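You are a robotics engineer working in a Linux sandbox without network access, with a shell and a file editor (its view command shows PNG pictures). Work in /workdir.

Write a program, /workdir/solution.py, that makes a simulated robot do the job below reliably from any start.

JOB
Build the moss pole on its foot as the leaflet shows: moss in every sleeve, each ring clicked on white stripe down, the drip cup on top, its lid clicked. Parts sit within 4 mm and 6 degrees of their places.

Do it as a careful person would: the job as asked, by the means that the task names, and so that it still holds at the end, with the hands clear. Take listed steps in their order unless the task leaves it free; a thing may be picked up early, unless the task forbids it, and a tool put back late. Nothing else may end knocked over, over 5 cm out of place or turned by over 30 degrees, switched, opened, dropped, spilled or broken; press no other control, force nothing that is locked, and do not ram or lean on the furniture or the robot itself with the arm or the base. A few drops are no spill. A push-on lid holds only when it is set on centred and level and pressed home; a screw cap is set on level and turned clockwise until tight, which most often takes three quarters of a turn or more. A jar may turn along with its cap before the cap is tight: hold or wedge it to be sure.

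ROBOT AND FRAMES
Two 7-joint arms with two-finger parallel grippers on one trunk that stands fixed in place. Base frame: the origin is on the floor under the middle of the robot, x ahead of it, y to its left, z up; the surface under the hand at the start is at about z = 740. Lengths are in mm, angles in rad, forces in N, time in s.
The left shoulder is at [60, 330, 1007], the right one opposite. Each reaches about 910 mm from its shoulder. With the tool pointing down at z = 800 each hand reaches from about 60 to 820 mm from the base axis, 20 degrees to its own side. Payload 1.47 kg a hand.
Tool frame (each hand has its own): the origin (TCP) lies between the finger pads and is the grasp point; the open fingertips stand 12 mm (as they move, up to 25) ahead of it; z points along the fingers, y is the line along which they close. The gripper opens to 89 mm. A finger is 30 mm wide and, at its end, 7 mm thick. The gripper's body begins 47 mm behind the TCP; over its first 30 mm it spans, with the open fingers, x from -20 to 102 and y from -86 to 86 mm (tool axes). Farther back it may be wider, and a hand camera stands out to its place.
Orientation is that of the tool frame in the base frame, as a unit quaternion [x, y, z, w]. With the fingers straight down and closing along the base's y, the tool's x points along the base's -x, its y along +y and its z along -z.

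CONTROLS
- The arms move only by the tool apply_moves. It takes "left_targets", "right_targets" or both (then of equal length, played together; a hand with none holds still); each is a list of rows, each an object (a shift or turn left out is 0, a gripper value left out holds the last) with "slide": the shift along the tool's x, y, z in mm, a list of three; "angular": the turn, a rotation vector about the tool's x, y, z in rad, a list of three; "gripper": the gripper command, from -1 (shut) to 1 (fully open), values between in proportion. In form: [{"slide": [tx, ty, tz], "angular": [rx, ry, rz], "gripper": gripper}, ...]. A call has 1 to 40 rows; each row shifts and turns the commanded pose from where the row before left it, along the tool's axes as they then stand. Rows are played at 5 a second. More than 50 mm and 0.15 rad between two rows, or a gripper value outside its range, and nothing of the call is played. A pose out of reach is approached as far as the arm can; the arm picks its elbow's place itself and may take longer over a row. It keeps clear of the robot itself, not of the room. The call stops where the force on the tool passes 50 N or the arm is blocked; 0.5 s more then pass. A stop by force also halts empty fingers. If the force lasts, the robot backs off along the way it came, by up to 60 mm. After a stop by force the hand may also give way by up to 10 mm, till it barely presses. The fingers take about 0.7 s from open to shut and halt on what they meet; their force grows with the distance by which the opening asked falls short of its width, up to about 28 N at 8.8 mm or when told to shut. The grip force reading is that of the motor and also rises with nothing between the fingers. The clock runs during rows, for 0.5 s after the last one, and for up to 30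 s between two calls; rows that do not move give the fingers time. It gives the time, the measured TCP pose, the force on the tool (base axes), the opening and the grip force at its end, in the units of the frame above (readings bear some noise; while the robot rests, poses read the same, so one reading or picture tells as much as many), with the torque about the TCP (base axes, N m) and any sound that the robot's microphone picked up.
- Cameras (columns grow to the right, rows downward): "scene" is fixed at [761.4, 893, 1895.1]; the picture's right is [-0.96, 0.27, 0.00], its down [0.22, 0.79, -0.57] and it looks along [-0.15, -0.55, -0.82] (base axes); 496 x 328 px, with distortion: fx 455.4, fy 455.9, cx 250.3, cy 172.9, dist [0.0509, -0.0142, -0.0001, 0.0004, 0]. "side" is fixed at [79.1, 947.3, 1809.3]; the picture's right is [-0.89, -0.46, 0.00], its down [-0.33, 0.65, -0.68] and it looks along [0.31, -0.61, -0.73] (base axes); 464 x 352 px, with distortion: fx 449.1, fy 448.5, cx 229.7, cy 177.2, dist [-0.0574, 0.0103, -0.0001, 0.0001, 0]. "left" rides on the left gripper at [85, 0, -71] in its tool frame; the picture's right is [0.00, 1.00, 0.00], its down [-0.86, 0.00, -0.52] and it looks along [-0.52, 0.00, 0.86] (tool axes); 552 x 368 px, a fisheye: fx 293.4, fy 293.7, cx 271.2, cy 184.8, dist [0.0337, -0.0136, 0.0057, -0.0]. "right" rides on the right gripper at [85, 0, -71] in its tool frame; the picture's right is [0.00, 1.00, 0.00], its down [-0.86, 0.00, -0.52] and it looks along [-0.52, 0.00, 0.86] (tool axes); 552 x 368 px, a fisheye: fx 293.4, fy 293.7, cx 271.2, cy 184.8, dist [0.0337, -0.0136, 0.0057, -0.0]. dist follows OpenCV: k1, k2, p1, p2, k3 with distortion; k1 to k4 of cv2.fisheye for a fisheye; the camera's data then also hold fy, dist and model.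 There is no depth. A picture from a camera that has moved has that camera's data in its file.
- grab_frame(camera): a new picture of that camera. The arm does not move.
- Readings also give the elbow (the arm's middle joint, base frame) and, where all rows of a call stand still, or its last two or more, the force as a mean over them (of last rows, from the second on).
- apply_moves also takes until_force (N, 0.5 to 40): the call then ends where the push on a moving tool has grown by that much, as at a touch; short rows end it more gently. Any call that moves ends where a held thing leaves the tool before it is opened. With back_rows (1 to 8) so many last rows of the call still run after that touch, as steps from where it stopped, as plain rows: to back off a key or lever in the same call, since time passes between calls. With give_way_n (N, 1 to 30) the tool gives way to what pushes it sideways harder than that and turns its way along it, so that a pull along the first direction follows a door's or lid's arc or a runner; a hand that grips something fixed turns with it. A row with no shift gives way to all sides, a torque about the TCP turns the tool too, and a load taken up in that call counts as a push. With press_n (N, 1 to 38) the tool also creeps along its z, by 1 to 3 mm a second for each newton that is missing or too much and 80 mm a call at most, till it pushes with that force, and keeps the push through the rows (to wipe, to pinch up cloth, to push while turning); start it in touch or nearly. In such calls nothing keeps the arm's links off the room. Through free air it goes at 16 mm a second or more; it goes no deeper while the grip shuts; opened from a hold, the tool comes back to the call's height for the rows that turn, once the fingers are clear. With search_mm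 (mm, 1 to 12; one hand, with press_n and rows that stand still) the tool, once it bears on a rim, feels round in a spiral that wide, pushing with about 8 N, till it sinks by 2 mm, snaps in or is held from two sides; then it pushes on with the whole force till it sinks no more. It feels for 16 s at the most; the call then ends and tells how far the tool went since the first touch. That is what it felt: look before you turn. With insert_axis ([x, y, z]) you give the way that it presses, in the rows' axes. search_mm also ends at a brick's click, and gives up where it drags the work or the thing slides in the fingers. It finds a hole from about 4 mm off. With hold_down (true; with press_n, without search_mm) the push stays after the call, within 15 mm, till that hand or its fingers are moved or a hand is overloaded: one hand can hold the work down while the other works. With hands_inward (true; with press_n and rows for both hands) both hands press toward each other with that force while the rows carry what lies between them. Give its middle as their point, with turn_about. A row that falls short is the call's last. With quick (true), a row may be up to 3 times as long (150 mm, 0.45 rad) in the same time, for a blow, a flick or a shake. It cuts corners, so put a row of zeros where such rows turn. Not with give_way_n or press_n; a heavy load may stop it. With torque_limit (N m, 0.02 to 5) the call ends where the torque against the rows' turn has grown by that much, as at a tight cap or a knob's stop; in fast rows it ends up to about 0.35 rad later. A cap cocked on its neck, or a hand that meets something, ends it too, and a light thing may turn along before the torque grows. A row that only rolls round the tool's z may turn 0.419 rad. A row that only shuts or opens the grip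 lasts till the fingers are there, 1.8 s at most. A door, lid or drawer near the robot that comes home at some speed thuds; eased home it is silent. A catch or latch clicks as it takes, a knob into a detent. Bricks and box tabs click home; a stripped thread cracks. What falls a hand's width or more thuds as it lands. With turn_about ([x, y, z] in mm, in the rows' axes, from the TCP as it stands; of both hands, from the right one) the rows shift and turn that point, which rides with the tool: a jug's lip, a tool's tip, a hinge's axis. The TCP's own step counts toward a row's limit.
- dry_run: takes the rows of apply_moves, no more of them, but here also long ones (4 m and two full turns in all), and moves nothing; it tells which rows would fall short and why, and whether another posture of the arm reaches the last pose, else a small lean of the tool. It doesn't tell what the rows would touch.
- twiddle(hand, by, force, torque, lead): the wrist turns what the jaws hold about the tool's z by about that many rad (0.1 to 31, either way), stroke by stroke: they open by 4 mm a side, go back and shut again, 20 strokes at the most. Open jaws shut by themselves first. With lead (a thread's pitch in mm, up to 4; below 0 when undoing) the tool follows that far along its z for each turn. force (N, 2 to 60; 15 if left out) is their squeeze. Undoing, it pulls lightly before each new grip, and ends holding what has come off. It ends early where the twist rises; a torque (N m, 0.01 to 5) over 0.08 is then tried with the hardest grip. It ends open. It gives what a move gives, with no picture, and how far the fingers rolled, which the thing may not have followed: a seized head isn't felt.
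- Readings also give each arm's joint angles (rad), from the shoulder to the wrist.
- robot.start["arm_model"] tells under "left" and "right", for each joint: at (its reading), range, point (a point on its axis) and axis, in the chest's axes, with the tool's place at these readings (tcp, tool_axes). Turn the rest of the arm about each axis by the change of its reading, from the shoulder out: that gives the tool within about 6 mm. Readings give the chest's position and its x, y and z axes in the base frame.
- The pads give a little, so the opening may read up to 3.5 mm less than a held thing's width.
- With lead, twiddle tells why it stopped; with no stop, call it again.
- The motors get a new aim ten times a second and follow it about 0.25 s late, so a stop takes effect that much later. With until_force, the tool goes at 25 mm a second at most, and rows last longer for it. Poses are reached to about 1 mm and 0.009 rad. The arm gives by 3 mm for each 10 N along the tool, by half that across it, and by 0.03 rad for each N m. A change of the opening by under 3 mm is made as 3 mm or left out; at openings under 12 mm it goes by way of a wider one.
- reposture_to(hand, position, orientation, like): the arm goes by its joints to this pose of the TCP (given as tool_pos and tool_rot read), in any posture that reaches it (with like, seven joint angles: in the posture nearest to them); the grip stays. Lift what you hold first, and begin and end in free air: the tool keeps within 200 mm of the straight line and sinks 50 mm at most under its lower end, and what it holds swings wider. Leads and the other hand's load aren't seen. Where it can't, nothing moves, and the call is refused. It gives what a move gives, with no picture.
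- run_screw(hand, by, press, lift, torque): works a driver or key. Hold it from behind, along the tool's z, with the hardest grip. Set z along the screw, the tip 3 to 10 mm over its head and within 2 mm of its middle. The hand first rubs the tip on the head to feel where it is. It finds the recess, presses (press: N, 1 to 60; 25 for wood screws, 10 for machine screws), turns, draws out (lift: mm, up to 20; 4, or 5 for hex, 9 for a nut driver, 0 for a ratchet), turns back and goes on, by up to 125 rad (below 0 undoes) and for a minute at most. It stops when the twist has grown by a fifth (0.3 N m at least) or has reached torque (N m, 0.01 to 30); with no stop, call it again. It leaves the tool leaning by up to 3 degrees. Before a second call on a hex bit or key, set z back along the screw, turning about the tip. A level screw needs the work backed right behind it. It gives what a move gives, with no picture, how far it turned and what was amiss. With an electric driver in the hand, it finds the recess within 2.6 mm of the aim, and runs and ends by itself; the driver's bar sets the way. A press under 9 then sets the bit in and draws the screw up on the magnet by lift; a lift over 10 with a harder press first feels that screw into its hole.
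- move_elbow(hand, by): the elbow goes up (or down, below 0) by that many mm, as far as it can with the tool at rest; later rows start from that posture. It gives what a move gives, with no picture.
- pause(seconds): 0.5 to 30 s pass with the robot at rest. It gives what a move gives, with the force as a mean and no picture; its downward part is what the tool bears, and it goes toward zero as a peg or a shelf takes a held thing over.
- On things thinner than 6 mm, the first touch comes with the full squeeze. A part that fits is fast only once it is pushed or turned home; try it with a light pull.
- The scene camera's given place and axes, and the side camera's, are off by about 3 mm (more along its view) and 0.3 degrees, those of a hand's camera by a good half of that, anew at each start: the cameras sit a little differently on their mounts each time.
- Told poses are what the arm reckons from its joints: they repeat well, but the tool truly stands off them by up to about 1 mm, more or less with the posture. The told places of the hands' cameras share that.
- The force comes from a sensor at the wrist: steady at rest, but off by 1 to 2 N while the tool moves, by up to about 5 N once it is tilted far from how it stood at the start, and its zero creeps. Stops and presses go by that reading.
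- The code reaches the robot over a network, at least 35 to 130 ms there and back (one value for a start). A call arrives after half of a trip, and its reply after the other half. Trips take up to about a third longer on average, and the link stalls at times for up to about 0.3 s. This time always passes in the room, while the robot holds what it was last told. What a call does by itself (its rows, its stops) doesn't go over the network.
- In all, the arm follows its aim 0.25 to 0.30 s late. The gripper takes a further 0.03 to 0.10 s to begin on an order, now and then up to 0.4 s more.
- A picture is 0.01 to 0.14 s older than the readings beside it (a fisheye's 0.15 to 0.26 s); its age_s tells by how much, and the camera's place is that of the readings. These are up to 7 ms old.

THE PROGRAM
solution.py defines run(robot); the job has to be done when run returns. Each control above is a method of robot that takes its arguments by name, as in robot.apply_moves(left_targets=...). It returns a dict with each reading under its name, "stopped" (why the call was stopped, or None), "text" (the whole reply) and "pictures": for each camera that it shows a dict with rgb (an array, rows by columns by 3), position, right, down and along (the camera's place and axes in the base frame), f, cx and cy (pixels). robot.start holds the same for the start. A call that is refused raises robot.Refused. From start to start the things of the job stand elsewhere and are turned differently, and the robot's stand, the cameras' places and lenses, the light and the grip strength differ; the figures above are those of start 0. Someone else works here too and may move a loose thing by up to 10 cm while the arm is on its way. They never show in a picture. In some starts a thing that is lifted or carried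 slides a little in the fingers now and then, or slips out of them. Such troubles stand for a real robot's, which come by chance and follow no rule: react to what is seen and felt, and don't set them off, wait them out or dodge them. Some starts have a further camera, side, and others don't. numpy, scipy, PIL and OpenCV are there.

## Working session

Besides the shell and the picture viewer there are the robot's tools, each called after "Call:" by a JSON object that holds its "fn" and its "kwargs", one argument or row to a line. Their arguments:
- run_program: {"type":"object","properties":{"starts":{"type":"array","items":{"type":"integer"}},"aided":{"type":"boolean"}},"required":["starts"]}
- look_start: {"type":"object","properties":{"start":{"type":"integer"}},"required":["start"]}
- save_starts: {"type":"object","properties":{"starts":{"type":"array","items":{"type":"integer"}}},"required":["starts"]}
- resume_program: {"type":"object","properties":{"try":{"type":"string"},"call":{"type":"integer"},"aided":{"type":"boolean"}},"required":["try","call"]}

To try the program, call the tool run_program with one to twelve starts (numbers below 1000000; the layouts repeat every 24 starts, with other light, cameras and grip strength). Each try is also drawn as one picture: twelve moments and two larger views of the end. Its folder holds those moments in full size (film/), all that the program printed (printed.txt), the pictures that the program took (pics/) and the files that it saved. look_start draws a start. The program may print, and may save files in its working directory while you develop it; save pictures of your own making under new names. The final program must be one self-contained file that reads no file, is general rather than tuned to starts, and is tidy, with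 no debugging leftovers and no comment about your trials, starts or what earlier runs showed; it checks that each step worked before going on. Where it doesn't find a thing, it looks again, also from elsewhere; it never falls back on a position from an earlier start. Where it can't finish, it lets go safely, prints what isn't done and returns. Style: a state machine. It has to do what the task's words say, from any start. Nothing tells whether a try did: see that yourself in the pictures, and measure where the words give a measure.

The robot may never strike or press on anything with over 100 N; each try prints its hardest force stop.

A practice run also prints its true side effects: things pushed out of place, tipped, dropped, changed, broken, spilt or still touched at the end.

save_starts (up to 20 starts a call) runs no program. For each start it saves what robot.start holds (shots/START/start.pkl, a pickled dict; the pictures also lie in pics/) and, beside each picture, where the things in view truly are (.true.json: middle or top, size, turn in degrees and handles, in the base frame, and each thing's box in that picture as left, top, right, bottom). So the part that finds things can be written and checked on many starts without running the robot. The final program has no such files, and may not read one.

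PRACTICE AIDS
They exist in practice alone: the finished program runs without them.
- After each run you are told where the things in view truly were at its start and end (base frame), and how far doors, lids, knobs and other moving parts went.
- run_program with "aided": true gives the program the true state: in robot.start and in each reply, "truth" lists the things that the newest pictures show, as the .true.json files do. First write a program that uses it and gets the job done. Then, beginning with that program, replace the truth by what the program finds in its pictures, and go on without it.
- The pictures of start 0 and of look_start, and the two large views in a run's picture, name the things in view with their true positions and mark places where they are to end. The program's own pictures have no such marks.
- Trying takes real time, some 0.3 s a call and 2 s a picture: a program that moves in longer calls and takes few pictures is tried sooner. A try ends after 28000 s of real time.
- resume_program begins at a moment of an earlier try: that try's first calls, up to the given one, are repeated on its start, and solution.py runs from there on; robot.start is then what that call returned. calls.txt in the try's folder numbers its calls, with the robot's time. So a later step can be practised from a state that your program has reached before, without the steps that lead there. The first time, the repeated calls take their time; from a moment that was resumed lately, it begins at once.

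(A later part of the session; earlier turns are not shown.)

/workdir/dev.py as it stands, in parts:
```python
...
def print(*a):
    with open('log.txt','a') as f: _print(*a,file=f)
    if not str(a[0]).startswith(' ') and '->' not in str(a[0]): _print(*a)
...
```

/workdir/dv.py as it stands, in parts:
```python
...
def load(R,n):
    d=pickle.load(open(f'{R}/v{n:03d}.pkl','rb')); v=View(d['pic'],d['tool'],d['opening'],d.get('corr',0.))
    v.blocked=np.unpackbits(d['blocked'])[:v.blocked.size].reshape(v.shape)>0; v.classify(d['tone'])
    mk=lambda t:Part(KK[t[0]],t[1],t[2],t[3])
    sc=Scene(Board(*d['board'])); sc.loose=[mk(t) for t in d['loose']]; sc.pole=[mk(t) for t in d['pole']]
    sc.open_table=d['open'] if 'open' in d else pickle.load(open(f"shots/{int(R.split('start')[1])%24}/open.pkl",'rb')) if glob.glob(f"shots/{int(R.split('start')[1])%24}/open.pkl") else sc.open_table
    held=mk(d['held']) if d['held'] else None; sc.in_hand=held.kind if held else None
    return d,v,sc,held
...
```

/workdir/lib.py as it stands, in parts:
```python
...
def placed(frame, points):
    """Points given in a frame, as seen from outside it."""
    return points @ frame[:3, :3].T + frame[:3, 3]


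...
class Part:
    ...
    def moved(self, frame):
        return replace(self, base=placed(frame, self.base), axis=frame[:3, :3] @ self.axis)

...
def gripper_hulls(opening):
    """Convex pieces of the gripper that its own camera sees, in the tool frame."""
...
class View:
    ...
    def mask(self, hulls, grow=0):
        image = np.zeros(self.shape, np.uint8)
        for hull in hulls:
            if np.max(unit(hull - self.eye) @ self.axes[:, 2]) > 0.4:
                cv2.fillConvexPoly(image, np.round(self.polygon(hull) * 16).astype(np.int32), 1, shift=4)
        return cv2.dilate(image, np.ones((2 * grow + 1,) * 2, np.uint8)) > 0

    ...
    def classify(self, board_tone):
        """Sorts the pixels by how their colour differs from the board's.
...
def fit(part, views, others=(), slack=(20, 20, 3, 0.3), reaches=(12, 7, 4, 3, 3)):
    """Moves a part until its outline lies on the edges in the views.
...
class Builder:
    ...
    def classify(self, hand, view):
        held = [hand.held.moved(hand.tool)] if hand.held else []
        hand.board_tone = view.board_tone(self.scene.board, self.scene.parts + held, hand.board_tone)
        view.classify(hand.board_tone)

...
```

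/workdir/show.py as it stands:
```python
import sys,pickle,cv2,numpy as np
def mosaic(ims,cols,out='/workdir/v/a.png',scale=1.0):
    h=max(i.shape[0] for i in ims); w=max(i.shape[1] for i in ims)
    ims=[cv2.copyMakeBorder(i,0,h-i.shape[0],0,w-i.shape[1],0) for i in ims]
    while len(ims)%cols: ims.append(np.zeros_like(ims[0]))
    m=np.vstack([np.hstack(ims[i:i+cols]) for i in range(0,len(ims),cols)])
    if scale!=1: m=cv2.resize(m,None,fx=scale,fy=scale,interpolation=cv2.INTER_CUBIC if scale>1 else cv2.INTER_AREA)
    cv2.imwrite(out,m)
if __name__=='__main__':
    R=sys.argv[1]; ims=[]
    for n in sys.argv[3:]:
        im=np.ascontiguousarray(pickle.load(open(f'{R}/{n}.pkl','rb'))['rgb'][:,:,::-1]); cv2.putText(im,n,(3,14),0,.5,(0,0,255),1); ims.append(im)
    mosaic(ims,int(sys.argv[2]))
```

```bash
cd /workdir && cat src/f_plan.py; cat tv.py; tail -40 runs/030_start5/log.txt
```

```text
# --------------------------------------------------------------------------------------------
# Planning
# --------------------------------------------------------------------------------------------

LEAST_GAP = 5.0
CAMERA = np.array([85.0, 0.0, -71.0])
LOOK_GAP = 25.0  # between the held part and the pole while both are looked at
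LOOK_ANGLE = 0.22  # between the fingers' direction and the camera's line to the pole then
CLEAR_HEIGHT = BOARD_Z + 110  # above all loose parts
STRAIGHT_TILTS = (0.0, 0.2, 0.4)  # of the fingers against a part's axis, to put it on the pole
STEEP_TILTS = (0.55, 0.8, 1.05)  # to stand a lying part up
OVER_TILTS = (2.1, 2.35, 2.6)  # to lay down one that is the wrong way up
YAWS = np.linspace(0, 2 * np.pi, 24, endpoint=False)


def gripper_balls(opening):
    """Balls (x, y, z, radius) that stand for the gripper in the tool frame; fingers are points."""
    half, tip = opening / 2, fingertip(opening)
    balls = [(90, 0, -79, 25), (55, 0, -105, 20), (-42, 0, -90, 23), (-42, 0, -108, 23),
             (0, 0, -64, 23), (0, 0, -165, 45), (0, 0, -205, 45), (0, 0, -250, 48)]
    for side in (-1, 1):
        balls += [(x, side * (half + y), tip - z, 0)
                  for x in (-15, 15) for y, z in ((0, 0), (7, 0), (13, 8), (13, 26), (15, 42))]
        balls += [(0, side * (half + 7), tip, 0), (0, side * (half + 13), tip - 17, 0),
                  (0, side * (half + 12), tip - 54, 17), (0, side * (half + 26), tip - 76, 21),
                  (0, side * 34, -64, 24), (0, side * 27, -100, 32), (0, side * 20, -135, 38)]
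    return np.array(balls, float)


def load_balls(held):
    """Balls that stand for a held part in the tool frame."""
    if held is None:
        return np.zeros((0, 4))
    return np.array([(*held.at(share * held.kind.height), held.kind.radius) for share in (0.25, 0.5, 0.75)])


def all_placed(frames, points):
    return np.einsum("kab,nb->kna", frames[:, :3, :3], points) + frames[:, None, :3, 3]


def arm_balls(arm, postures, opening, held=None):
    """Centres (for each posture) and radii of balls that stand for an arm.

    There are five for the upper arm, four for the elbow and five for the forearm; then the tool's.
    """
    links, points = arm.links(postures), arm.points
    upper = points[1] + np.linspace(0, 1, 5)[:, None] * (points[2] - points[1])
    back = arm.axes[4] * np.dot(points[3] - points[4], arm.axes[4])
    elbow = (points[3] + np.outer([0, 0, 0.6, 1], points[4] + 0.85 * back - points[3])
             + np.outer([0, 85, 60, 0], arm.outward * arm.axes[3]))
    fore = (points[4] + np.outer([0.65, 0.45, 0.25, 0, 0], back)
            + np.outer([0, 40, 72, 72, 0], arm.outward * arm.axes[5]))
    tool = np.vstack([gripper_balls(opening), load_balls(held)])
    centres = [all_placed(links[:, 1], upper), all_placed(links[:, 3], elbow), all_placed(links[:, 4], fore),
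               all_placed(links[:, 6] @ arm.tool, tool[:, :3])]
    radii = [[70] * 5, [90, 72, 70, 68], [62, 58, 52, 66, 66], tool[:, 3]]
    return np.concatenate(centres, 1), np.concatenate(radii)


def travel_time(starts, ends):
    return 0.9 + 1.1 * np.abs(ends - starts).max(-1)


def carry_time(starts, ends):
    """With a load, the wrist cannot turn over, and the shoulder had better not."""
    crossings = starts * ends < 0
    return np.where(crossings[..., 5], np.inf, travel_time(starts, ends) + crossings[..., 1])


def crowding(gap):
    """The seconds that it is worth to avoid so narrow a gap."""
    return np.where(gap < LEAST_GAP, np.inf, 8 * ramp(gap, 22, LEAST_GAP) ** 2)


def from_the_side(tilt):
    return abs(tilt) > max(STRAIGHT_TILTS)


def grasp_width(kind, tilt):
    return 2 * kind.radius if from_the_side(tilt) else kind.width


def finger_opening(width):
    return min(width + 26.0, FULL_OPENING)


def raised(tools, heights):
    result = tools.copy()
    result[:, 2, 3] += heights
    return result


def kept_above(tools, width, level):
    """The tool poses, raised where the fingers would come too near a level at work on that width."""
    points = np.vstack([gripper_balls(opening)[:, :3] for opening in (width, finger_opening(width))])
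    return raised(tools, np.maximum(level + 2.5 - all_placed(tools, points)[..., 2].min(1), 0))


@dataclass
class Stops:
    """Ways to work at one place: the tool poses there, postures to come in from, and their costs."""

    tools: np.ndarray
    postures: np.ndarray
    costs: np.ndarray


@dataclass
class Plan:
    """Which hand takes which part how, and whether only to put it down again elsewhere."""

    cost: float
    hand: Hand
    part: Part
    grasp: np.ndarray
    width: float
    posture: np.ndarray
    relay: bool

    def grasp_of(self, part):
        """The same grasp for the part as it now stands."""
        change = turn_onto(self.part.axis, part.axis)
        return pose(part.middle - change @ self.part.middle, change) @ self.grasp


class Planner:
    """Chooses grasps, postures and ways that keep clear of the scene and of the robot itself."""

    def __init__(self, scene, hands):
        self.scene, self.hands = scene, hands
        self.mishaps = []  # the hands and tool poses at which the present step has gone wrong
        self.parked = {hand: self.viewpoint(hand, 270, 570, 1180) for hand in hands}

    @staticmethod
    def viewpoint(hand, x, y, z=1130):
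        """A posture from which the hand's camera looks down at the table; y counts to its side."""
        side = hand.arm.outward
        goal = pose([x, side * y, z], pointing_down(-side * 0.35, -0.26))
        return hand.arm.solve(goal[None], np.array([80.0]), np.array([False]))[0][0]

    def other(self, hand):
        return next(other for other in self.hands if other is not hand)

    def room_gaps(self, centres, radii, ignore=()):
        """For each set of balls, the least gap to the parts, the table and the leaflet."""
        board, heights = self.scene.board, centres[..., 2]
        floor = np.where(board.outside(centres) < radii + 4, BOARD_Z, TABLE_Z)
        gaps = [heights - floor + np.where(radii == 0, 3 * (heights - floor), 0),
                self.scene.leaflet_distance(centres), 720 - np.abs(centres[..., 1])]
        gaps += [part.distance(centres) for part in self.scene.parts if part not in ignore]
        return np.min(np.min(gaps, axis=0) - radii, axis=1)

    def gaps(self, hand, postures, opening, held=None, ignore=(), other_parked=True):
        """For each posture, the least gap between this arm and anything else."""
        centres, radii = arm_balls(hand.arm, postures, opening, held)
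        other = self.other(hand)
        other_posture = self.parked[other] if other_parked else other.joints
        other_centres, other_radii = arm_balls(other.arm, other_posture[None], FULL_OPENING)
        columns = [arm.shoulder - drop * UP for arm in (hand.arm, other.arm) for drop in range(70, 400, 55)]
        fixed = np.vstack([other_centres[0, other_radii > 20], columns])
        fixed_radii = np.concatenate([other_radii[other_radii > 20] + 20, np.full(len(columns), 75)])
        far = (np.arange(len(radii)) >= 9) & (radii > 0)
        to_fixed = np.linalg.norm(centres[:, far, None] - fixed, axis=3) - fixed_radii - radii[far, None]
        to_self = np.linalg.norm(centres[:, 13:, None] - centres[:, None, :5], axis=3) - 70 - radii[13:, None]
        return np.min([self.room_gaps(centres[:, 3:], radii[3:], ignore),
                       to_fixed.min((1, 2)), to_self.min((1, 2))], axis=0)

    def wariness(self, hand, tools):
        """The seconds that it is worth not to try again as before: with this hand, from these poses."""
        costs = np.zeros(len(tools))
        for tool in (tool for other, tool in self.mishaps if other is hand):
            near = np.linalg.norm(tools[:, :2, 3] - tool[:2, 3], axis=1) < 70
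            costs += 1.5 + 8 * (near & (tools[:, :3, 0] @ tool[:3, 0] > 0.8))
        return costs

    def stops(self, hand, entries, tools, openings, ignore, held=None):
        """All postures from which the tool can slide from an entry pose to its working pose.

        The first opening is that at the entry; the fingers pass through the others at work.
        """
        free = np.all([self.room_gaps(all_placed(tools, balls[:, :3]), balls[:, 3], ignore) > LEAST_GAP
                       for balls in map(gripper_balls, openings[1:])], axis=0)
        index, elbow, over = (a.ravel() for a in np.meshgrid(np.flatnonzero(free), (80, 170, -80), (0, 1)))
        if len(index) == 0:
            return None
        postures, usable = hand.arm.solve(entries[index], elbow, over > 0)
        if not usable.any():
            return None
        index, postures, costs = index[usable], postures[usable], (3.0 * over + 0.5 * (elbow != 80))[usable]
        gap, now = self.gaps(hand, postures, openings[0], held), postures
        above = raised(tools, entries[:, 2, 3] - tools[:, 2, 3])
        for goals in (above, (above + tools) / 2, tools):
            now, usable = hand.arm.follow(now, goals[index])
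            gap = np.min([gap] + [self.gaps(hand, now, opening, None, ignore) for opening in openings[1:]], 0)
            costs = costs + np.where(usable, 0.0, np.inf)
        costs += crowding(gap) + hand.arm.strain(postures) + hand.arm.strain(now)
        costs += self.wariness(hand, entries[index])
        usable = np.isfinite(costs)
        return Stops(tools[index][usable], postures[usable], costs[usable]) if usable.any() else None

    @staticmethod
    def grasps(part, tilt):
        """Tool poses all round a part, with the fingers leaning by the tilt against its axis."""
        kind = part.kind
        level = across(part.axis)[0]
        own_axes = np.column_stack([np.cross(level, part.axis), level, part.axis])
        axes = np.array([own_axes @ pointing_down(yaw, tilt) for yaw in YAWS])
        axes = axes[axes[:, 2, 2] < -0.45]
        if from_the_side(tilt):
            point, depth = part.at(kind.waist), 9.0
        else:
            point, depth = part.at(kind.finger_floor + 15 * abs(np.sin(tilt))), 0.0
        ahead = fingertip(grasp_width(kind, tilt)) - depth
        return np.array([pose(point - ahead * a[:, 2], a) for a in axes])

    @staticmethod
    def hover_heights(tools):
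        """How far above a grasp the hand comes in."""
        return np.maximum(CLEAR_HEIGHT + 20 - tools[..., 2, 3], 60.0)

    def pick_stops(self, hand, part, tilt):
        tools, width = self.grasps(part, tilt), grasp_width(part.kind, tilt)
        if len(tools) == 0:
            return None
        if from_the_side(tilt):
            tools = kept_above(tools, width, part.lowest)
        openings = FULL_OPENING, finger_opening(width), width
        return self.stops(hand, raised(tools, self.hover_heights(tools)), tools, openings, [part])

    @staticmethod
    def tools_for(held, place, axes):
        """The tool poses with these axes that bring a held part's middle to that of a place."""
        return np.array([pose(place.middle - a @ held.middle, a) for a in axes])

    @staticmethod
    def turned_axes(held, lean):
        """Tool axes for all yaws that give a held part this lean, with the fingers mostly down."""
        axis = pointing_down() @ held.axis
        wanted = np.array([np.copysign(np.sin(lean), axis[0]), 0.0, np.cos(lean)])
        return np.array([turn(UP, yaw) @ turn_onto(axis, wanted) @ pointing_down() for yaw in YAWS])

    @staticmethod
    def look_offset(held):
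        """From where a held part is seated to where it and the pole's top are both in view."""
        sight = np.array([-np.sin(LOOK_ANGLE), 0.0, np.cos(LOOK_ANGLE)])
        rim = held.at(-LOOK_GAP)
        seen = CAMERA + sight * np.dot(rim - CAMERA, held.axis) / np.dot(sight, held.axis)
        return held.at(held.kind.sink) - seen

    def pole_stops(self, hand, held):
        """Ways to put a held part on the pole."""
        kind, offset = held.kind, self.look_offset(held)
        tools = self.tools_for(held, self.scene.next_place(), self.turned_axes(held, 0.0))
        entries = np.array([shifted(tool, tool[:3, :3] @ offset) for tool in tools])
        openings = kind.width, finger_opening(kind.width)
        return self.stops(hand, entries, raised(tools, kind.drop), openings, self.scene.pole, held)

    def free_spots(self, hand, but):
        """Points on the board with room round them, handy for this hand and for the pole's."""
        scene, spots = self.scene, ground_at(BOARD_Z + 20)[::5, ::5].reshape(-1, 3)
        builder = min(self.hands, key=lambda h: np.linalg.norm(h.arm.shoulder - scene.pole[0].base))
        room = np.min([part.distance(spots) for part in scene.parts if part is not but], axis=0)
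        costs = np.where((scene.board.outside(spots) < -55) & (room > 55), 0.0, np.inf)
        costs += np.maximum(110 - room, 0) + np.maximum(150 - scene.pole[0].distance(spots), 0)
        for arm in (hand.arm, builder.arm):
            costs += np.maximum(np.abs(np.linalg.norm((spots - arm.shoulder)[:, :2], axis=1) - 450) - 70, 0)
        chosen = []
        while len(chosen) < 4 and np.isfinite(costs.min()):
            chosen.append(spots[np.argmin(costs)])
            costs[np.linalg.norm(spots - chosen[-1], axis=1) < 90] = np.inf
        return chosen

    def spot_stops(self, hand, held, width, but=None):
        """Ways to put a held part down on the board: upright if the wrist allows, else on its side.

        The lid is put down aslant then, and settles by itself.
        """
        lean = angle_between(held.axis, -UP) - max(STEEP_TILTS)
        lean = 0.0 if lean < 0.3 else lean if held.kind is LID else np.pi / 2
        axes, tools = self.turned_axes(held, lean), []
        for spot in self.free_spots(hand, but):
            place = held.centred(spot, axes[0] @ held.axis).resting(BOARD_Z)
            tools += list(self.tools_for(held, place, axes))
        if not tools:
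            return None
        tools, openings = kept_above(np.array(tools), width, BOARD_Z), (width, finger_opening(width), width)
        return self.stops(hand, raised(tools, CLEAR_HEIGHT - BOARD_Z), tools, openings, [but], held)

    def plans(self, parts, tilts, relay):
        """The best plan for each hand, part and tilt that has one."""
        for hand in self.hands:
            for tilt in sorted({sign * tilt for tilt in tilts for sign in (-1, 1)}):
                drops = None
                for part in parts:
                    picks, width = self.pick_stops(hand, part, tilt), grasp_width(part.kind, tilt)
                    if picks is None:
                        continue
                    held = part.moved(np.linalg.inv(picks.tools[0]))
                    if relay:
                        drops = self.spot_stops(hand, held, width, part)
                    else:
                        drops = drops or self.pole_stops(hand, held)
                    if drops is None:
                        continue
                    onward = (carry_time(picks.postures[:, None], drops.postures) + drops.costs).min(1)
                    costs = picks.costs + travel_time(hand.joints, picks.postures) + onward
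                    costs += 8 * np.abs(picks.tools[:, 2, 1]) + 8 * hand.dazzle
                    costs += 0 if relay else (35 if part.kind.clicks else 10) * abs(tilt)
                    costs += np.linalg.norm(part.base - self.scene.pole[0].base) / 60
                    best = np.argmin(costs)
                    if np.isfinite(costs[best]):
                        yield Plan(costs[best], hand, part, picks.tools[best], width,
                                   picks.postures[best], relay)

    def choices(self):
        """Plans for the next step, best first: straight to the pole, by way of the board, or
        clearing a neighbour away."""
        wanted = [part for part in self.scene.loose if part.kind is self.scene.steps_left[0]]
        neighbours = [other for other in self.scene.loose if other not in wanted
                      and any(other.distance(part.middle) < 70 for part in wanted)]
        upright = [part for part in wanted if part.lean < 0.8]
        toppled = [part for part in wanted if part.lean > 1.9]
        all_tilts = STRAIGHT_TILTS + STEEP_TILTS
        for parts, tilts, relay in ((upright, STRAIGHT_TILTS, False), (wanted, all_tilts, True),
                                    (toppled, OVER_TILTS, True), (neighbours, all_tilts, True)):
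            yield from sorted(self.plans(parts, tilts, relay), key=lambda plan: plan.cost)

    def can_slide(self, hand, goal, opening, ignore):
        """Whether the tool gets to a pose in a straight line, clear of everything but the ignored."""
        postures, start = hand.joints[None], hand.tool[:3, 3]
        for share in (0.3, 0.6, 0.8, 1.0):
            step = pose(start + share * (goal[:3, 3] - start), goal[:3, :3])
            postures, usable = hand.arm.follow(postures, step[None], steps=6, margin=0.03)
            if not usable[0] or self.gaps(hand, postures, opening, None, ignore, other_parked=False)[0] < 1:
                return False
        return True

    def way_gaps(self, hand, starts, ends):
        """The least gap on each straight way of the joints; negative where it swings too wide."""
        shares = np.linspace(0, 1, 21)[:, None]
        postures = (starts[:, None] + shares * (ends - starts)[:, None]).reshape(-1, 7)
        gaps = self.gaps(hand, postures, hand.opening, hand.held, other_parked=False).reshape(-1, 21)
        path = hand.arm.tools(postures)[:, :3, 3].reshape(-1, 21, 3)
        swing = np.linalg.norm(path - path[:, :1] - shares * (path[:, -1:] - path[:, :1]), axis=2).max(1)
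        sink = np.minimum(path[:, 0, 2], path[:, -1, 2]) - path[..., 2].min(1)
        near_ends = np.minimum(gaps[:, :1] + 120 * shares.T, gaps[:, -1:] + 120 * (1 - shares.T))
        return np.where((swing < 180) & (sink < 40), (gaps - np.minimum(near_ends, 25)).min(1) + 3, -1.0)

    def ways(self, hand, goal):
        """Lists of postures that lead to the goal with room to spare, quickest first."""
        start = hand.joints
        if self.gaps(hand, goal[None], hand.opening, hand.held, other_parked=False)[0] < 0:
            return
        if self.way_gaps(hand, start[None], goal[None])[0] > 0:
            yield [goal]
        middles = start + np.array([0, 0.25, 0.5, 0.75, 1])[:, None] * (goal - start)
        tools = hand.arm.tools(middles)
        outward = unit((tools[:, :3, 3] - hand.arm.shoulder) * [1, 1, 0])
        vias = [self.parked[hand][None]]
        for lift in (0, 60, 130, 210, 300):
            for spread in (0, -110, 110):
                goals = raised(tools, lift)
                goals[:, :3, 3] += spread * outward
                postures, usable = hand.arm.follow(middles, goals, steps=10)
                vias.append(postures[usable])
        vias = np.vstack(vias)
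        vias = vias[(self.gaps(hand, vias, hand.opening, hand.held, other_parked=False) > 25)
                    & (np.isfinite(carry_time(start, vias)) | (hand.held is None))]
        if len(vias) == 0:
            return
        firsts = self.way_gaps(hand, np.tile(start, (len(vias), 1)), vias) > 0
        lasts = self.way_gaps(hand, vias, np.tile(goal, (len(vias), 1))) > 0
        pairs = [(a, b) for a in np.flatnonzero(firsts) for b in np.flatnonzero(lasts)]
        pairs.sort(key=lambda p: travel_time(start, vias[p[0]]) + travel_time(vias[p[1]], goal)
                   + (p[0] != p[1]) * travel_time(vias[p[0]], vias[p[1]]))
        for a, b in pairs[:300]:
            if a == b:
                yield [vias[a], goal]
            elif self.way_gaps(hand, vias[[a]], vias[[b]])[0] > 0:
                yield [vias[a], vias[b], goal]


from lib import *
import pickle,json,glob,time
from show import mosaic
KN={'sleeve':SLEEVE,'core':MOSS,'ring':RING,'cup':CUP,'lid':LID,'foot':FOOT}
def rgbof(v): return np.clip(v.light**(1/2.4)*1.055-0.055,0,1)
def toolof(d,h): return pose(d[h+'_tool_pos'],Rotation.from_quat(d[h+'_tool_rot']).as_matrix())
def mkview(p,d,h): return View(p,toolof(d,h),d[h+'_grip_width'])
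def tboard(T):
    b=[t for t in T if 'board' in t['name']][0]; a=np.radians(b['yaw']+90)
    return Board(np.array(b['centre'][:2]),turn(UP,a)[:2,:2])
def tparts(T):
    out=[]
    for t in T:
        k=KN.get(t['name'].split()[-1])
        if k:
            c=np.array(t['centre']); 
            if t['tilt']==0: c[2]=t['foot_top_z'][0]+k.height/2
            p=Part(k,c-UP*k.height/2); p.tilt=t['tilt']; out.append(p)
    return out
def starttruth(s):
    T={}
    for f in glob.glob(f'shots/{s}/pics/*.true.json'):
        for t in json.load(open(f))['things']: T[(t['name'],tuple(t['centre']))]=t
    return list(T.values())
def draw(view,parts,sc=2,edges=True,others=()):
    im=cv2.resize((rgbof(view)[:,:,::-1]*255).astype(np.uint8),None,fx=sc,fy=sc,interpolation=cv2.INTER_CUBIC)
    for p,(pts,px,n,hint) in ((p,e) for p in parts for e in view.outline(p,view.hidden(p,others))):
        o,c=view.find_edges(hint,px,n,3)
        for a,b,oo,cc in zip(px,n,o,c):
            good=cc>least_contrast(p.kind) and abs(oo)<1.5
            cv2.circle(im,tuple(np.round(((a+.5)*sc-.5)*16).astype(int)),16,(0,255,255) if good else (0,0,255),-1,cv2.LINE_AA,4)
    return im
def marks(view):
    im=(rgbof(view)[:,:,::-1]*110).astype(np.uint8).copy()
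    im[view.pale]=(170,210,230)
    for k,c in {CUP:(255,0,255),FOOT:(150,150,150),SLEEVE:(0,0,200),MOSS:(0,200,200),RING:(0,200,0),LID:(255,0,0)}.items(): im[view.marks[k]]=c
    im[view.blocked]//=3
    return im
 304.2 v36 seat->CHECK cpu0.0  at[499.5, -169.0, 1051.3] snapped=False
 307.6 v37 check->CHOOSE cpu0.1 sleeve[501.5, -173.4, 979.8]/0 q0.78
  TRUE [0.3, 0.3, 0.0] [('foot', [499.0, -172.0, 763.0], 0), ('sleeve', [499.0, -172.0, 803.0], 0), ('sleeve', [499.0, -171.0, 891.0], 0), ('sleeve', [499.0, -171.0, 979.0], 0)]
 315.1 v37 choose->APPROACH cpu1.1 right ring[397.8, -539.0, 763.5]/0 relay=False cost13.4 z[0.0, 0.0, -1.0] q[0.9, -0.6, -1.4, 2.4, -0.7, 1.0, 1.6]
 321.4 v38 approach->GRASP cpu0.1 ring[394.8, -538.9, 763.5]/0
 326.1 v39 grasp->CARRY cpu0.1 ring[394.9, -538.7, 763.8]/4 q0.96 held[-0.6, -0.0, 25.8] tilt2.6 w55.2 c-2.6
 329.6 v39 carry->AIM cpu0.4 
 332.4 v40 aim->SEAT cpu0.1  held[0.1, 1.4, 26.1] tilt1.1 w55.2 c-2.7 qh1.00 n2 rim[497.5, -172.6, 1021.9] qs0.99 seat[497.3, -171.2, 1038.1]
      !336.8 right at [497.7, -170.9, 1039.9] F[0.0, -0.3, 0.3] w55.2  the force on the tool changed by as much as was asked []
      !340.1 right at [500.7, -170.5, 1036.0] F[-1.0, -1.5, 22.8] w55.2 None ['heard: snap']
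      push end [500.7, -170.5, 1036.0] F[-1.0, -1.5, 22.8]
 342.1 v40 seat->CHECK cpu0.0  at[497.6, -171.1, 1035.6] snapped=True
 345.5 v41 check->CHOOSE cpu0.1 ring[497.4, -172.8, 1026.8]/0 q0.99
  TRUE [-0.4, -0.1, 0.0] [('foot', [499.0, -172.0, 763.0], 0), ('sleeve', [499.0, -172.0, 803.0], 0), ('sleeve', [499.0, -171.0, 891.0], 0), ('sleeve', [499.0, -172.0, 979.0], 0)]
 350.6 v41 choose->APPROACH cpu0.9 right cup[627.9, -259.4, 774.0]/0 relay=False cost8.1 z[0.0, 0.0, -1.0] q[-0.5, 0.5, 0.8, 1.7, -0.4, 1.0, -1.2]
 356.1 v42 approach->GRASP cpu0.1 cup[631.1, -259.9, 774.0]/0
 360.8 v43 grasp->CARRY cpu0.1 cup[630.7, -260.3, 774.7]/0 q0.89 held[-0.1, 0.0, 43.9] tilt0.4 w53.6 c-2.6
 364.0 v43 carry->AIM cpu0.2 
 366.7 v44 aim->SEAT cpu0.1  held[0.6, 1.0, 42.1] tilt-0.7 w53.3 c-2.6 qh0.99 n2 rim[501.0, -171.0, 1041.1] qs1.00 seat[500.8, -172.0, 1067.2]
      !371.6 right at [500.5, -171.8, 1069.5] F[0.0, -0.2, 0.3] w53.3  the force on the tool changed by as much as was asked []
 372.8 v44 seat->CHECK cpu0.0  at[500.5, -171.8, 1069.5] snapped=False
 376.2 v45 check->CHOOSE cpu0.1 cup[501.1, -170.4, 1050.3]/0 q0.96
  TRUE [0.4, 0.5, 0.0] [('foot', [499.0, -172.0, 763.0], 0), ('sleeve', [499.0, -172.0, 803.0], 0), ('sleeve', [499.0, -171.0, 891.0], 0), ('sleeve', [499.0, -171.0, 979.0], 0)]
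 380.2 v45 choose->APPROACH cpu1.1 right lid[569.5, -512.4, 762.5]/0 relay=False cost11.1 z[0.0, 0.0, -1.0] q[-1.1, 0.5, 0.8, 1.9, -0.4, 1.0, -1.6]
 386.0 v46 approach->GRASP cpu0.1 lid[572.6, -516.5, 762.5]/0
 390.2 v47 grasp->CARRY cpu0.1 lid[572.3, -518.8, 762.2]/2 q0.94 held[-2.2, 0.0, 40.5] tilt-1.7 w17.7 c-2.6
 391.8 v47 carry->AIM cpu0.1 
Step 11: the part or the pole has shifted.
 392.9 v48 aim->CARRY cpu0.5  held[1.0, 1.6, 42.9] tilt-10.6 w17.7 c-2.6 qh0.72 n38 rim[501.7, -170.5, 1075.1] qs0.98 seat[500.8, -172.0, 1067.2]
 396.8 v48 carry->AIM cpu0.2 
 399.5 v49 aim->SEAT cpu0.1  held[0.1, 1.1, 41.1] tilt-9.0 w17.1 c-2.5 qh0.80 n2 rim[501.0, -172.6, 1075.1] qs1.00 seat[498.3, -166.7, 1108.7]
      !403.8 right at [498.9, -165.9, 1109.4] F[0.0, -0.4, 0.3] w17.1  the force on the tool changed by as much as was asked []
      !406.9 right at [499.1, -165.7, 1108.4] F[0.3, -0.4, 3.6] w17.1  the force on the tool changed by as much as was asked ['heard: pop']
      !407.8 right at [498.5, -165.9, 1108.8] F[-0.3, -0.1, 4.8] w17.1 None ['heard: snap']
 409.3 v49 seat->CHECK cpu0.0  at[498.7, -166.8, 1109.1] snapped=True
 412.6 v50 check->CHOOSE cpu0.1 lid[503.7, -180.9, 1082.5]/0 q0.87
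  TRUE [2.9, -9.3, 0.0] [('foot', [499.0, -172.0, 763.0], 0), ('sleeve', [499.0, -172.0, 803.0], 0), ('sleeve', [499.0, -172.0, 891.0], 0), ('sleeve', [499.0, -172.0, 979.0], 0)]
 412.6 v50 choose->FINISH cpu0.0 
The moss pole is built.
 418.1 v50 finish->None cpu0.0 
```

```bash
cd /workdir && cat > t_held.py <<'EOF'
from dv import *
import sys
rows=[]
for a in sys.argv[1:]:
  for R in sorted(glob.glob(f'runs/{int(a):03d}_start*')):
    for f in sorted(glob.glob(R+'/v*.pkl')):
        d=pickle.load(open(f,'rb'))
        if d['state']!='aim' or not d['held'] or not d['truth']: continue
        if d['held'][0]!='lid': continue
        n=int(f[-7:-4]); d,v,sc,held=load(R,n)
        T=d['truth']; T=T['things'] if isinstance(T,dict) else T
        t=[t for t in T if t['name'].endswith('lid')]
        v.blocked=v.mask([placed(d['tool'],h) for h in gripper_hulls(d['opening'])],grow=4); v.classify(d['tone'])
        p0=held.moved(d['tool']); p,q=fit(p0,[v],slack=(4,4,4,0.08))
        h=p.moved(np.linalg.inv(d['tool']))
        print(R[5:],n,f"q{q:.2f} prior tilt {np.degrees(held.axis[0]):.1f} fit {np.degrees(h.axis[0]):.1f} {np.degrees(h.axis[1]):.1f} lean {np.degrees(p.lean):.1f} truth", [(x['tilt'],np.round(np.array(x['centre'])-p.middle,1).tolist()) for x in t], 'w',d['opening'])
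EOF
OMP_NUM_THREADS=1 python t_held.py $(ls runs | cut -c1-3 | sort -u | tail -16) 2>&1 | tail -100
```

```text
011_start0 55 q0.80 prior tilt -2.3 fit -0.1 -1.0 lean 2.2 truth [(2, [-1.1, 1.5, -2.0])] w 17.6
011_start14 51 q0.90 prior tilt -3.2 fit -0.1 0.8 lean 3.1 truth [(3, [1.2, -1.7, 2.6])] w 17.7
011_start3 58 q0.96 prior tilt -3.4 fit -0.1 -0.7 lean 3.2 truth [(3, [-2.9, -2.1, 2.0])] w 17.6
012_start10 48 q0.98 prior tilt -2.5 fit -0.0 0.9 lean 2.7 truth [(3, [-0.1, 1.8, -0.6])] w 17.5
012_start2 47 q0.99 prior tilt -3.6 fit -0.2 -0.2 lean 3.3 truth [(4, [-1.5, -1.7, 2.2])] w 17.6
012_start4 55 q0.84 prior tilt -3.1 fit -0.4 0.6 lean 2.8 truth [(3, [-1.4, -1.5, 1.2])] w 17.6
012_start5 47 q0.98 prior tilt -3.2 fit -0.2 -0.1 lean 3.0 truth [(3, [-2.4, -0.4, 1.8])] w 17.7
012_start6 48 q0.95 prior tilt -0.6 fit 0.1 0.3 lean 0.8 truth [(1, [0.4, 0.8, 1.8])] w 17.6
012_start7 52 q0.97 prior tilt -0.9 fit 0.2 0.0 lean 1.3 truth [(1, [2.6, -1.6, -0.9])] w 17.7
012_start8 47 q0.98 prior tilt -2.7 fit 0.0 0.1 lean 2.8 truth [(3, [-1.4, -1.3, -0.2])] w 17.7
012_start9 51 q0.97 prior tilt -1.4 fit 0.2 0.1 lean 1.7 truth [(2, [1.5, 0.4, 0.0])] w 17.6
013_start11 49 q0.94 prior tilt 0.4 fit 0.7 0.8 lean 0.8 truth [(1, [1.6, -0.6, -1.9])] w 17.7
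013_start12 48 q0.99 prior tilt -1.6 fit 0.5 -0.6 lean 2.2 truth [(2, [0.6, 0.0, -1.3])] w 17.6
013_start15 52 q0.94 prior tilt -3.2 fit -0.2 0.3 lean 2.8 truth [(3, [-0.1, -0.2, 1.6])] w 17.5
014_start13 74 q0.99 prior tilt -2.6 fit -0.1 0.4 lean 2.6 truth [(2, [-0.6, -1.2, -1.3])] w 17.6
014_start16 57 q0.99 prior tilt -3.4 fit -0.2 -0.5 lean 3.2 truth [(3, [0.5, 2.2, 0.2])] w 17.6
014_start17 48 q0.96 prior tilt -3.5 fit -0.2 -0.8 lean 3.5 truth [(3, [2.6, 0.0, 1.1])] w 17.7
014_start18 48 q0.99 prior tilt -3.4 fit -0.5 0.1 lean 2.9 truth [(3, [-0.7, -0.9, 1.4])] w 17.6
014_start19 55 q0.85 prior tilt -3.5 fit -0.7 -0.3 lean 3.0 truth [(3, [1.2, 2.2, 1.5])] w 17.5
014_start20 47 q0.77 prior tilt -2.8 fit -0.7 -0.1 lean 2.1 truth [(3, [0.0, 0.6, -0.0])] w 17.5
016_start21 47 q0.89 prior tilt -3.3 fit 0.1 -0.7 lean 3.3 truth [(3, [2.3, -2.9, 1.4])] w 17.6
016_start22 51 q0.98 prior tilt -2.9 fit -0.1 -0.3 lean 2.7 truth [(3, [1.0, 0.8, -0.2])] w 17.5
016_start23 48 q0.94 prior tilt -2.9 fit -0.2 0.7 lean 2.9 truth [(3, [2.6, 0.3, 4.2])] w 17.6
019_start14 54 q0.99 prior tilt -3.4 fit -0.2 -0.4 lean 3.5 truth [(4, [0.4, -1.8, 2.6])] w 17.7
019_start3 51 q0.89 prior tilt -3.2 fit -0.0 -0.2 lean 3.1 truth [(3, [0.2, -4.0, 2.1])] w 17.6
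020_start24 51 q0.99 prior tilt -2.9 fit -0.1 -0.1 lean 2.7 truth [(3, [0.0, 0.4, 0.5])] w 17.7
020_start26 47 q0.99 prior tilt -2.3 fit 0.1 0.5 lean 2.4 truth [(2, [-0.2, -0.8, -1.4])] w 17.7
020_start27 53 q0.93 prior tilt 0.1 fit 0.1 0.2 lean 0.2 truth [(0, [0.2, 1.0, -3.3])] w 17.6
020_start28 51 q0.82 prior tilt -2.9 fit -0.7 -0.3 lean 2.2 truth [(3, [-1.5, -0.7, -0.4])] w 17.6
020_start29 47 q0.99 prior tilt -2.8 fit -0.1 0.2 lean 2.6 truth [(3, [0.9, 1.0, 1.6])] w 17.2
020_start30 47 q0.75 prior tilt -1.5 fit 0.4 -0.1 lean 1.8 truth [(2, [-0.9, 0.2, -1.8])] w 17.7
020_start31 47 q0.94 prior tilt -1.2 fit -0.2 -0.1 lean 1.1 truth [(1, [-0.7, -2.9, -1.5])] w 17.1
021_start25 48 q0.98 prior tilt -2.6 fit -0.1 0.3 lean 2.5 truth [(3, [2.6, -1.1, 0.2])] w 17.7
021_start32 47 q0.82 prior tilt -2.5 fit -0.3 -0.7 lean 2.5 truth [(3, [0.3, -0.5, -0.7])] w 17.6
021_start33 51 q0.99 prior tilt -2.1 fit -0.1 0.3 lean 2.0 truth [(2, [-0.0, -0.4, 0.0])] w 17.6
021_start34 48 q1.00 prior tilt 8.8 fit 10.9 -0.3 lean 2.1 truth [(3, [1.1, 1.0, -0.0])] w 17.7
021_start35 47 q0.91 prior tilt -2.3 fit 0.1 -0.4 lean 2.5 truth [(2, [0.3, 2.7, 0.3])] w 17.6
021_start36 48 q0.95 prior tilt -1.5 fit -0.2 0.4 lean 1.5 truth [(1, [2.3, -0.2, -0.9])] w 17.6
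021_start37 47 q0.99 prior tilt -1.6 fit -0.1 0.7 lean 1.6 truth [(2, [-0.1, 0.0, -0.4])] w 17.7
021_start38 52 q0.90 prior tilt -2.0 fit -0.3 0.3 lean 2.0 truth [(2, [4.0, 1.3, -0.1])] w 17.6
022_start39 47 q0.99 prior tilt -1.8 fit -0.3 0.3 lean 1.6 truth [(2, [-0.6, 1.2, -0.5])] w 17.6
022_start40 53 q0.92 prior tilt -1.8 fit 0.2 -0.6 lean 2.1 truth [(2, [1.1, 1.2, -0.3])] w 17.5
022_start41 54 q0.93 prior tilt -1.6 fit -0.0 -0.2 lean 1.5 truth [(1, [1.1, 0.7, 0.1])] w 17.2
022_start43 55 q0.99 prior tilt -1.9 fit -0.4 -0.0 lean 1.4 truth [(2, [1.1, -0.6, 0.4])] w 17.7
022_start44 48 q0.65 prior tilt -1.4 fit -0.9 -0.6 lean 0.7 truth [(2, [2.6, 0.7, -0.4])] w 17.7
022_start45 47 q0.92 prior tilt -3.2 fit -0.3 -0.1 lean 3.0 truth [(3, [-1.1, -1.6, 0.0])] w 17.7
022_start47 53 q0.91 prior tilt -1.2 fit 0.5 -0.4 lean 1.7 truth [(1, [-0.3, 1.0, -0.2])] w 17.5
028_start3 50 q0.99 prior tilt -1.4 fit 0.0 -0.5 lean 1.7 truth [(2, [-2.5, -2.0, -0.4])] w 17.6
028_start42 47 q0.99 prior tilt -2.6 fit -0.2 -0.3 lean 2.3 truth [(2, [1.3, -1.8, -0.4])] w 17.5
030_start16 48 q0.99 prior tilt -3.0 fit -0.2 -0.1 lean 2.8 truth [(3, [-0.3, 1.4, -0.5])] w 17.6
030_start5 48 q0.98 prior tilt -1.7 fit 0.3 -0.1 lean 2.2 truth [(2, [-2.0, -0.2, -0.7])] w 17.7
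030_start5 49 q0.80 prior tilt -10.6 fit -9.0 -0.0 lean 1.5 truth [(10, [-2.2, 3.0, 3.3])] w 17.1
031_start102 47 q0.80 prior tilt -3.3 fit 1.0 -0.1 lean 4.5 truth [(5, [0.9, -2.2, -0.5])] w 17.6
031_start136 51 q0.92 prior tilt -2.9 fit -0.2 -0.1 lean 2.6 truth [(3, [-0.3, -0.2, -0.3])] w 17.6
031_start38 56 q0.97 prior tilt -1.8 fit -0.4 -1.0 lean 1.7 truth [(2, [3.8, -0.7, -0.3])] w 17.6
031_start46 47 q0.80 prior tilt -2.1 fit 0.1 -0.9 lean 2.3 truth [(2, [-0.8, -0.6, 0.3])] w 17.7
031_start46 52 q0.91 prior tilt 0.1 fit 0.1 0.3 lean 0.4 truth [(1, [-1.0, -0.2, -0.5])] w 17.7
031_start66 52 q0.99 prior tilt -1.2 fit 0.3 0.6 lean 1.8 truth [(2, [-1.4, 0.3, -0.7])] w 17.5
031_start88 57 q0.99 prior tilt -2.7 fit -0.3 -0.1 lean 2.3 truth [(2, [-0.5, -1.2, -0.4])] w 17.7
```

```bash
cd /workdir && OMP_NUM_THREADS=1 python dv.py 30:5 om 48 49 && cat runs/030_start5/printed.txt | tail -5; ls runs/030_start5 | head -20
```

```text
Step 8: the moss is not where it was seen.
Step 11: the part or the pole has shifted.
The moss pole is built.
calls.txt
film
film.png
log.txt
pics
printed.txt
solution.py
v001.pkl
v002.pkl
v003.pkl
v004.pkl
v005.pkl
v006.pkl
v007.pkl
v008.pkl
v009.pkl
v010.pkl
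v011.pkl
v012.pkl
v013.pkl
```

View /workdir/v/a.png

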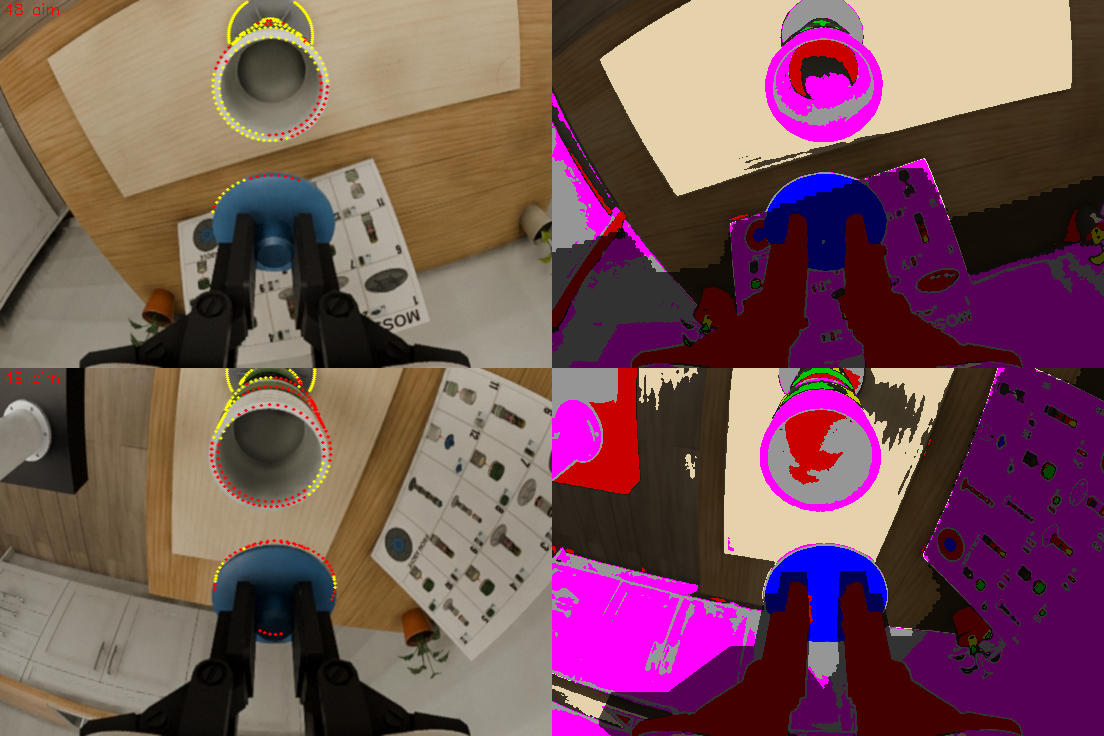

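```bash
cd /workdir && grep -h "heard" runs/0[1-3]*/log.txt | sed -e "s/.*\['heard/heard/" | sort | uniq -c; grep -l "pop" runs/*/log.txt; for r in 031_start136 031_start88 022_start44; do tail -12 runs/$r/log.txt | cut -c1-200; done
```

```text
      1 heard: pop']
    237 heard: snap']
     22 heard: thud']
      1 heard: thud, thud']
runs/030_start5/log.txt
 392.6 v48 choose->APPROACH cpu1.1 right lid[556.7, -406.2, 762.5]/0 relay=False cost10.7 z[0.0, 0.0, -1.0] q[1.8, -0.7, -1.7, 2.0, -0.8, 1.2, 2.0]
 398.6 v49 approach->GRASP cpu0.1 lid[555.8, -406.4, 762.5]/0
 402.7 v50 grasp->CARRY cpu0.1 lid[555.8, -406.9, 763.3]/3 q0.90 held[1.3, 0.0, 38.1] tilt-2.9 w17.6 c-0.0
 406.5 v50 carry->AIM cpu0.3 
 409.1 v51 aim->SEAT cpu0.1  held[1.4, -0.1, 39.3] tilt-0.2 w17.6 c0.0 qh0.92 n2 rim[434.5, -200.7, 1075.1] qs0.97 seat[434.7, -199.3, 1107.4]
      !413.3 right at [435.6, -198.8, 1108.7] F[-0.3, -0.7, 1.5] w17.6  the force on the tool changed by as much as was asked []
      !416.8 right at [437.3, -197.3, 1106.3] F[-1.0, -0.2, 2.4] w17.6  the force on the tool changed by as much as was asked ['heard: snap']
 418.6 v51 seat->CHECK cpu0.0  at[435.5, -199.4, 1105.2] snapped=True
 421.9 v52 check->CHOOSE cpu0.1 lid[435.0, -200.0, 1081.8]/0 q1.00
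 421.9 v52 choose->FINISH cpu0.0 
The moss pole is built.
 424.3 v52 finish->None cpu0.0 
 444.7 v55 approach->GRASP cpu0.1 lid[556.3, -405.8, 762.5]/0
 448.7 v56 grasp->CARRY cpu0.1 lid[556.7, -405.2, 763.4]/2 q0.89 held[0.7, -0.0, 39.1] tilt-2.7 w17.7 c1.1
      reposture right True [348.0, -197.0, 1269.0] [1.53, -0.5, -0.64, 1.46, -0.3, 2.03, 2.64] [-0.12, 0.04, 0.05, 0.01, 0.05, -0.02, -0.05]
 453.2 v56 carry->AIM cpu0.3 
 455.8 v57 aim->SEAT cpu0.1  held[1.5, 0.1, 39.2] tilt-0.3 w17.7 c1.1 qh0.99 n2 rim[434.5, -198.7, 1075.0] qs1.00 seat[435.0, -197.5, 1107.2]
      !460.0 right at [435.7, -197.3, 1109.4] F[-0.6, -0.5, 1.4] w17.7  the force on the tool changed by as much as was asked []
      !463.5 right at [436.1, -197.2, 1106.3] F[-0.5, -0.4, 2.1] w17.7  the force on the tool changed by as much as was asked ['heard: snap']
 465.5 v57 seat->CHECK cpu0.0  at[434.4, -198.1, 1105.7] snapped=True
 468.7 v58 check->CHOOSE cpu0.1 lid[434.4, -198.8, 1081.8]/0 q1.00
 468.7 v58 choose->FINISH cpu0.0 
The moss pole is built.
 471.9 v58 finish->None cpu0.0 
 387.1 v46 approach->GRASP cpu0.1 lid[504.2, -380.8, 762.5]/0
 391.0 v47 grasp->CARRY cpu0.1 lid[504.2, -379.6, 762.5]/1 q0.87 held[-0.7, -0.0, 39.0] tilt-1.4 w17.7 c-1.9
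      reposture right True [387.0, -69.0, 1139.0] [1.81, -0.34, -0.93, 1.73, -0.25, 1.61, 1.95] [-0.12, 0.05, 0.08, 0.0, 0.05, -0.01, -0.04]
 394.8 v47 carry->AIM cpu0.3 
 397.9 v48 aim->SEAT cpu0.6  held[0.7, 2.3, 38.5] tilt-0.9 w17.7 c-1.9 qh0.65 n38 rim[411.8, -113.3, 1075.0] qs1.00 seat[413.7, -112.0, 1106.5]
      !402.1 right at [414.7, -112.1, 1107.8] F[-0.1, 0.2, 0.7] w17.7  the force on the tool changed by as much as was asked []
      !405.4 right at [414.8, -110.9, 1105.7] F[-0.1, 0.0, 1.8] w17.7  the force on the tool changed by as much as was asked ['heard: snap']
 407.2 v48 seat->CHECK cpu0.0  at[413.5, -113.6, 1104.5] snapped=True
 410.4 v49 check->CHOOSE cpu0.1 lid[411.8, -113.8, 1081.8]/0 q0.85
 410.4 v49 choose->FINISH cpu0.0 
The moss pole is built.
 413.1 v49 finish->None cpu0.0 
```

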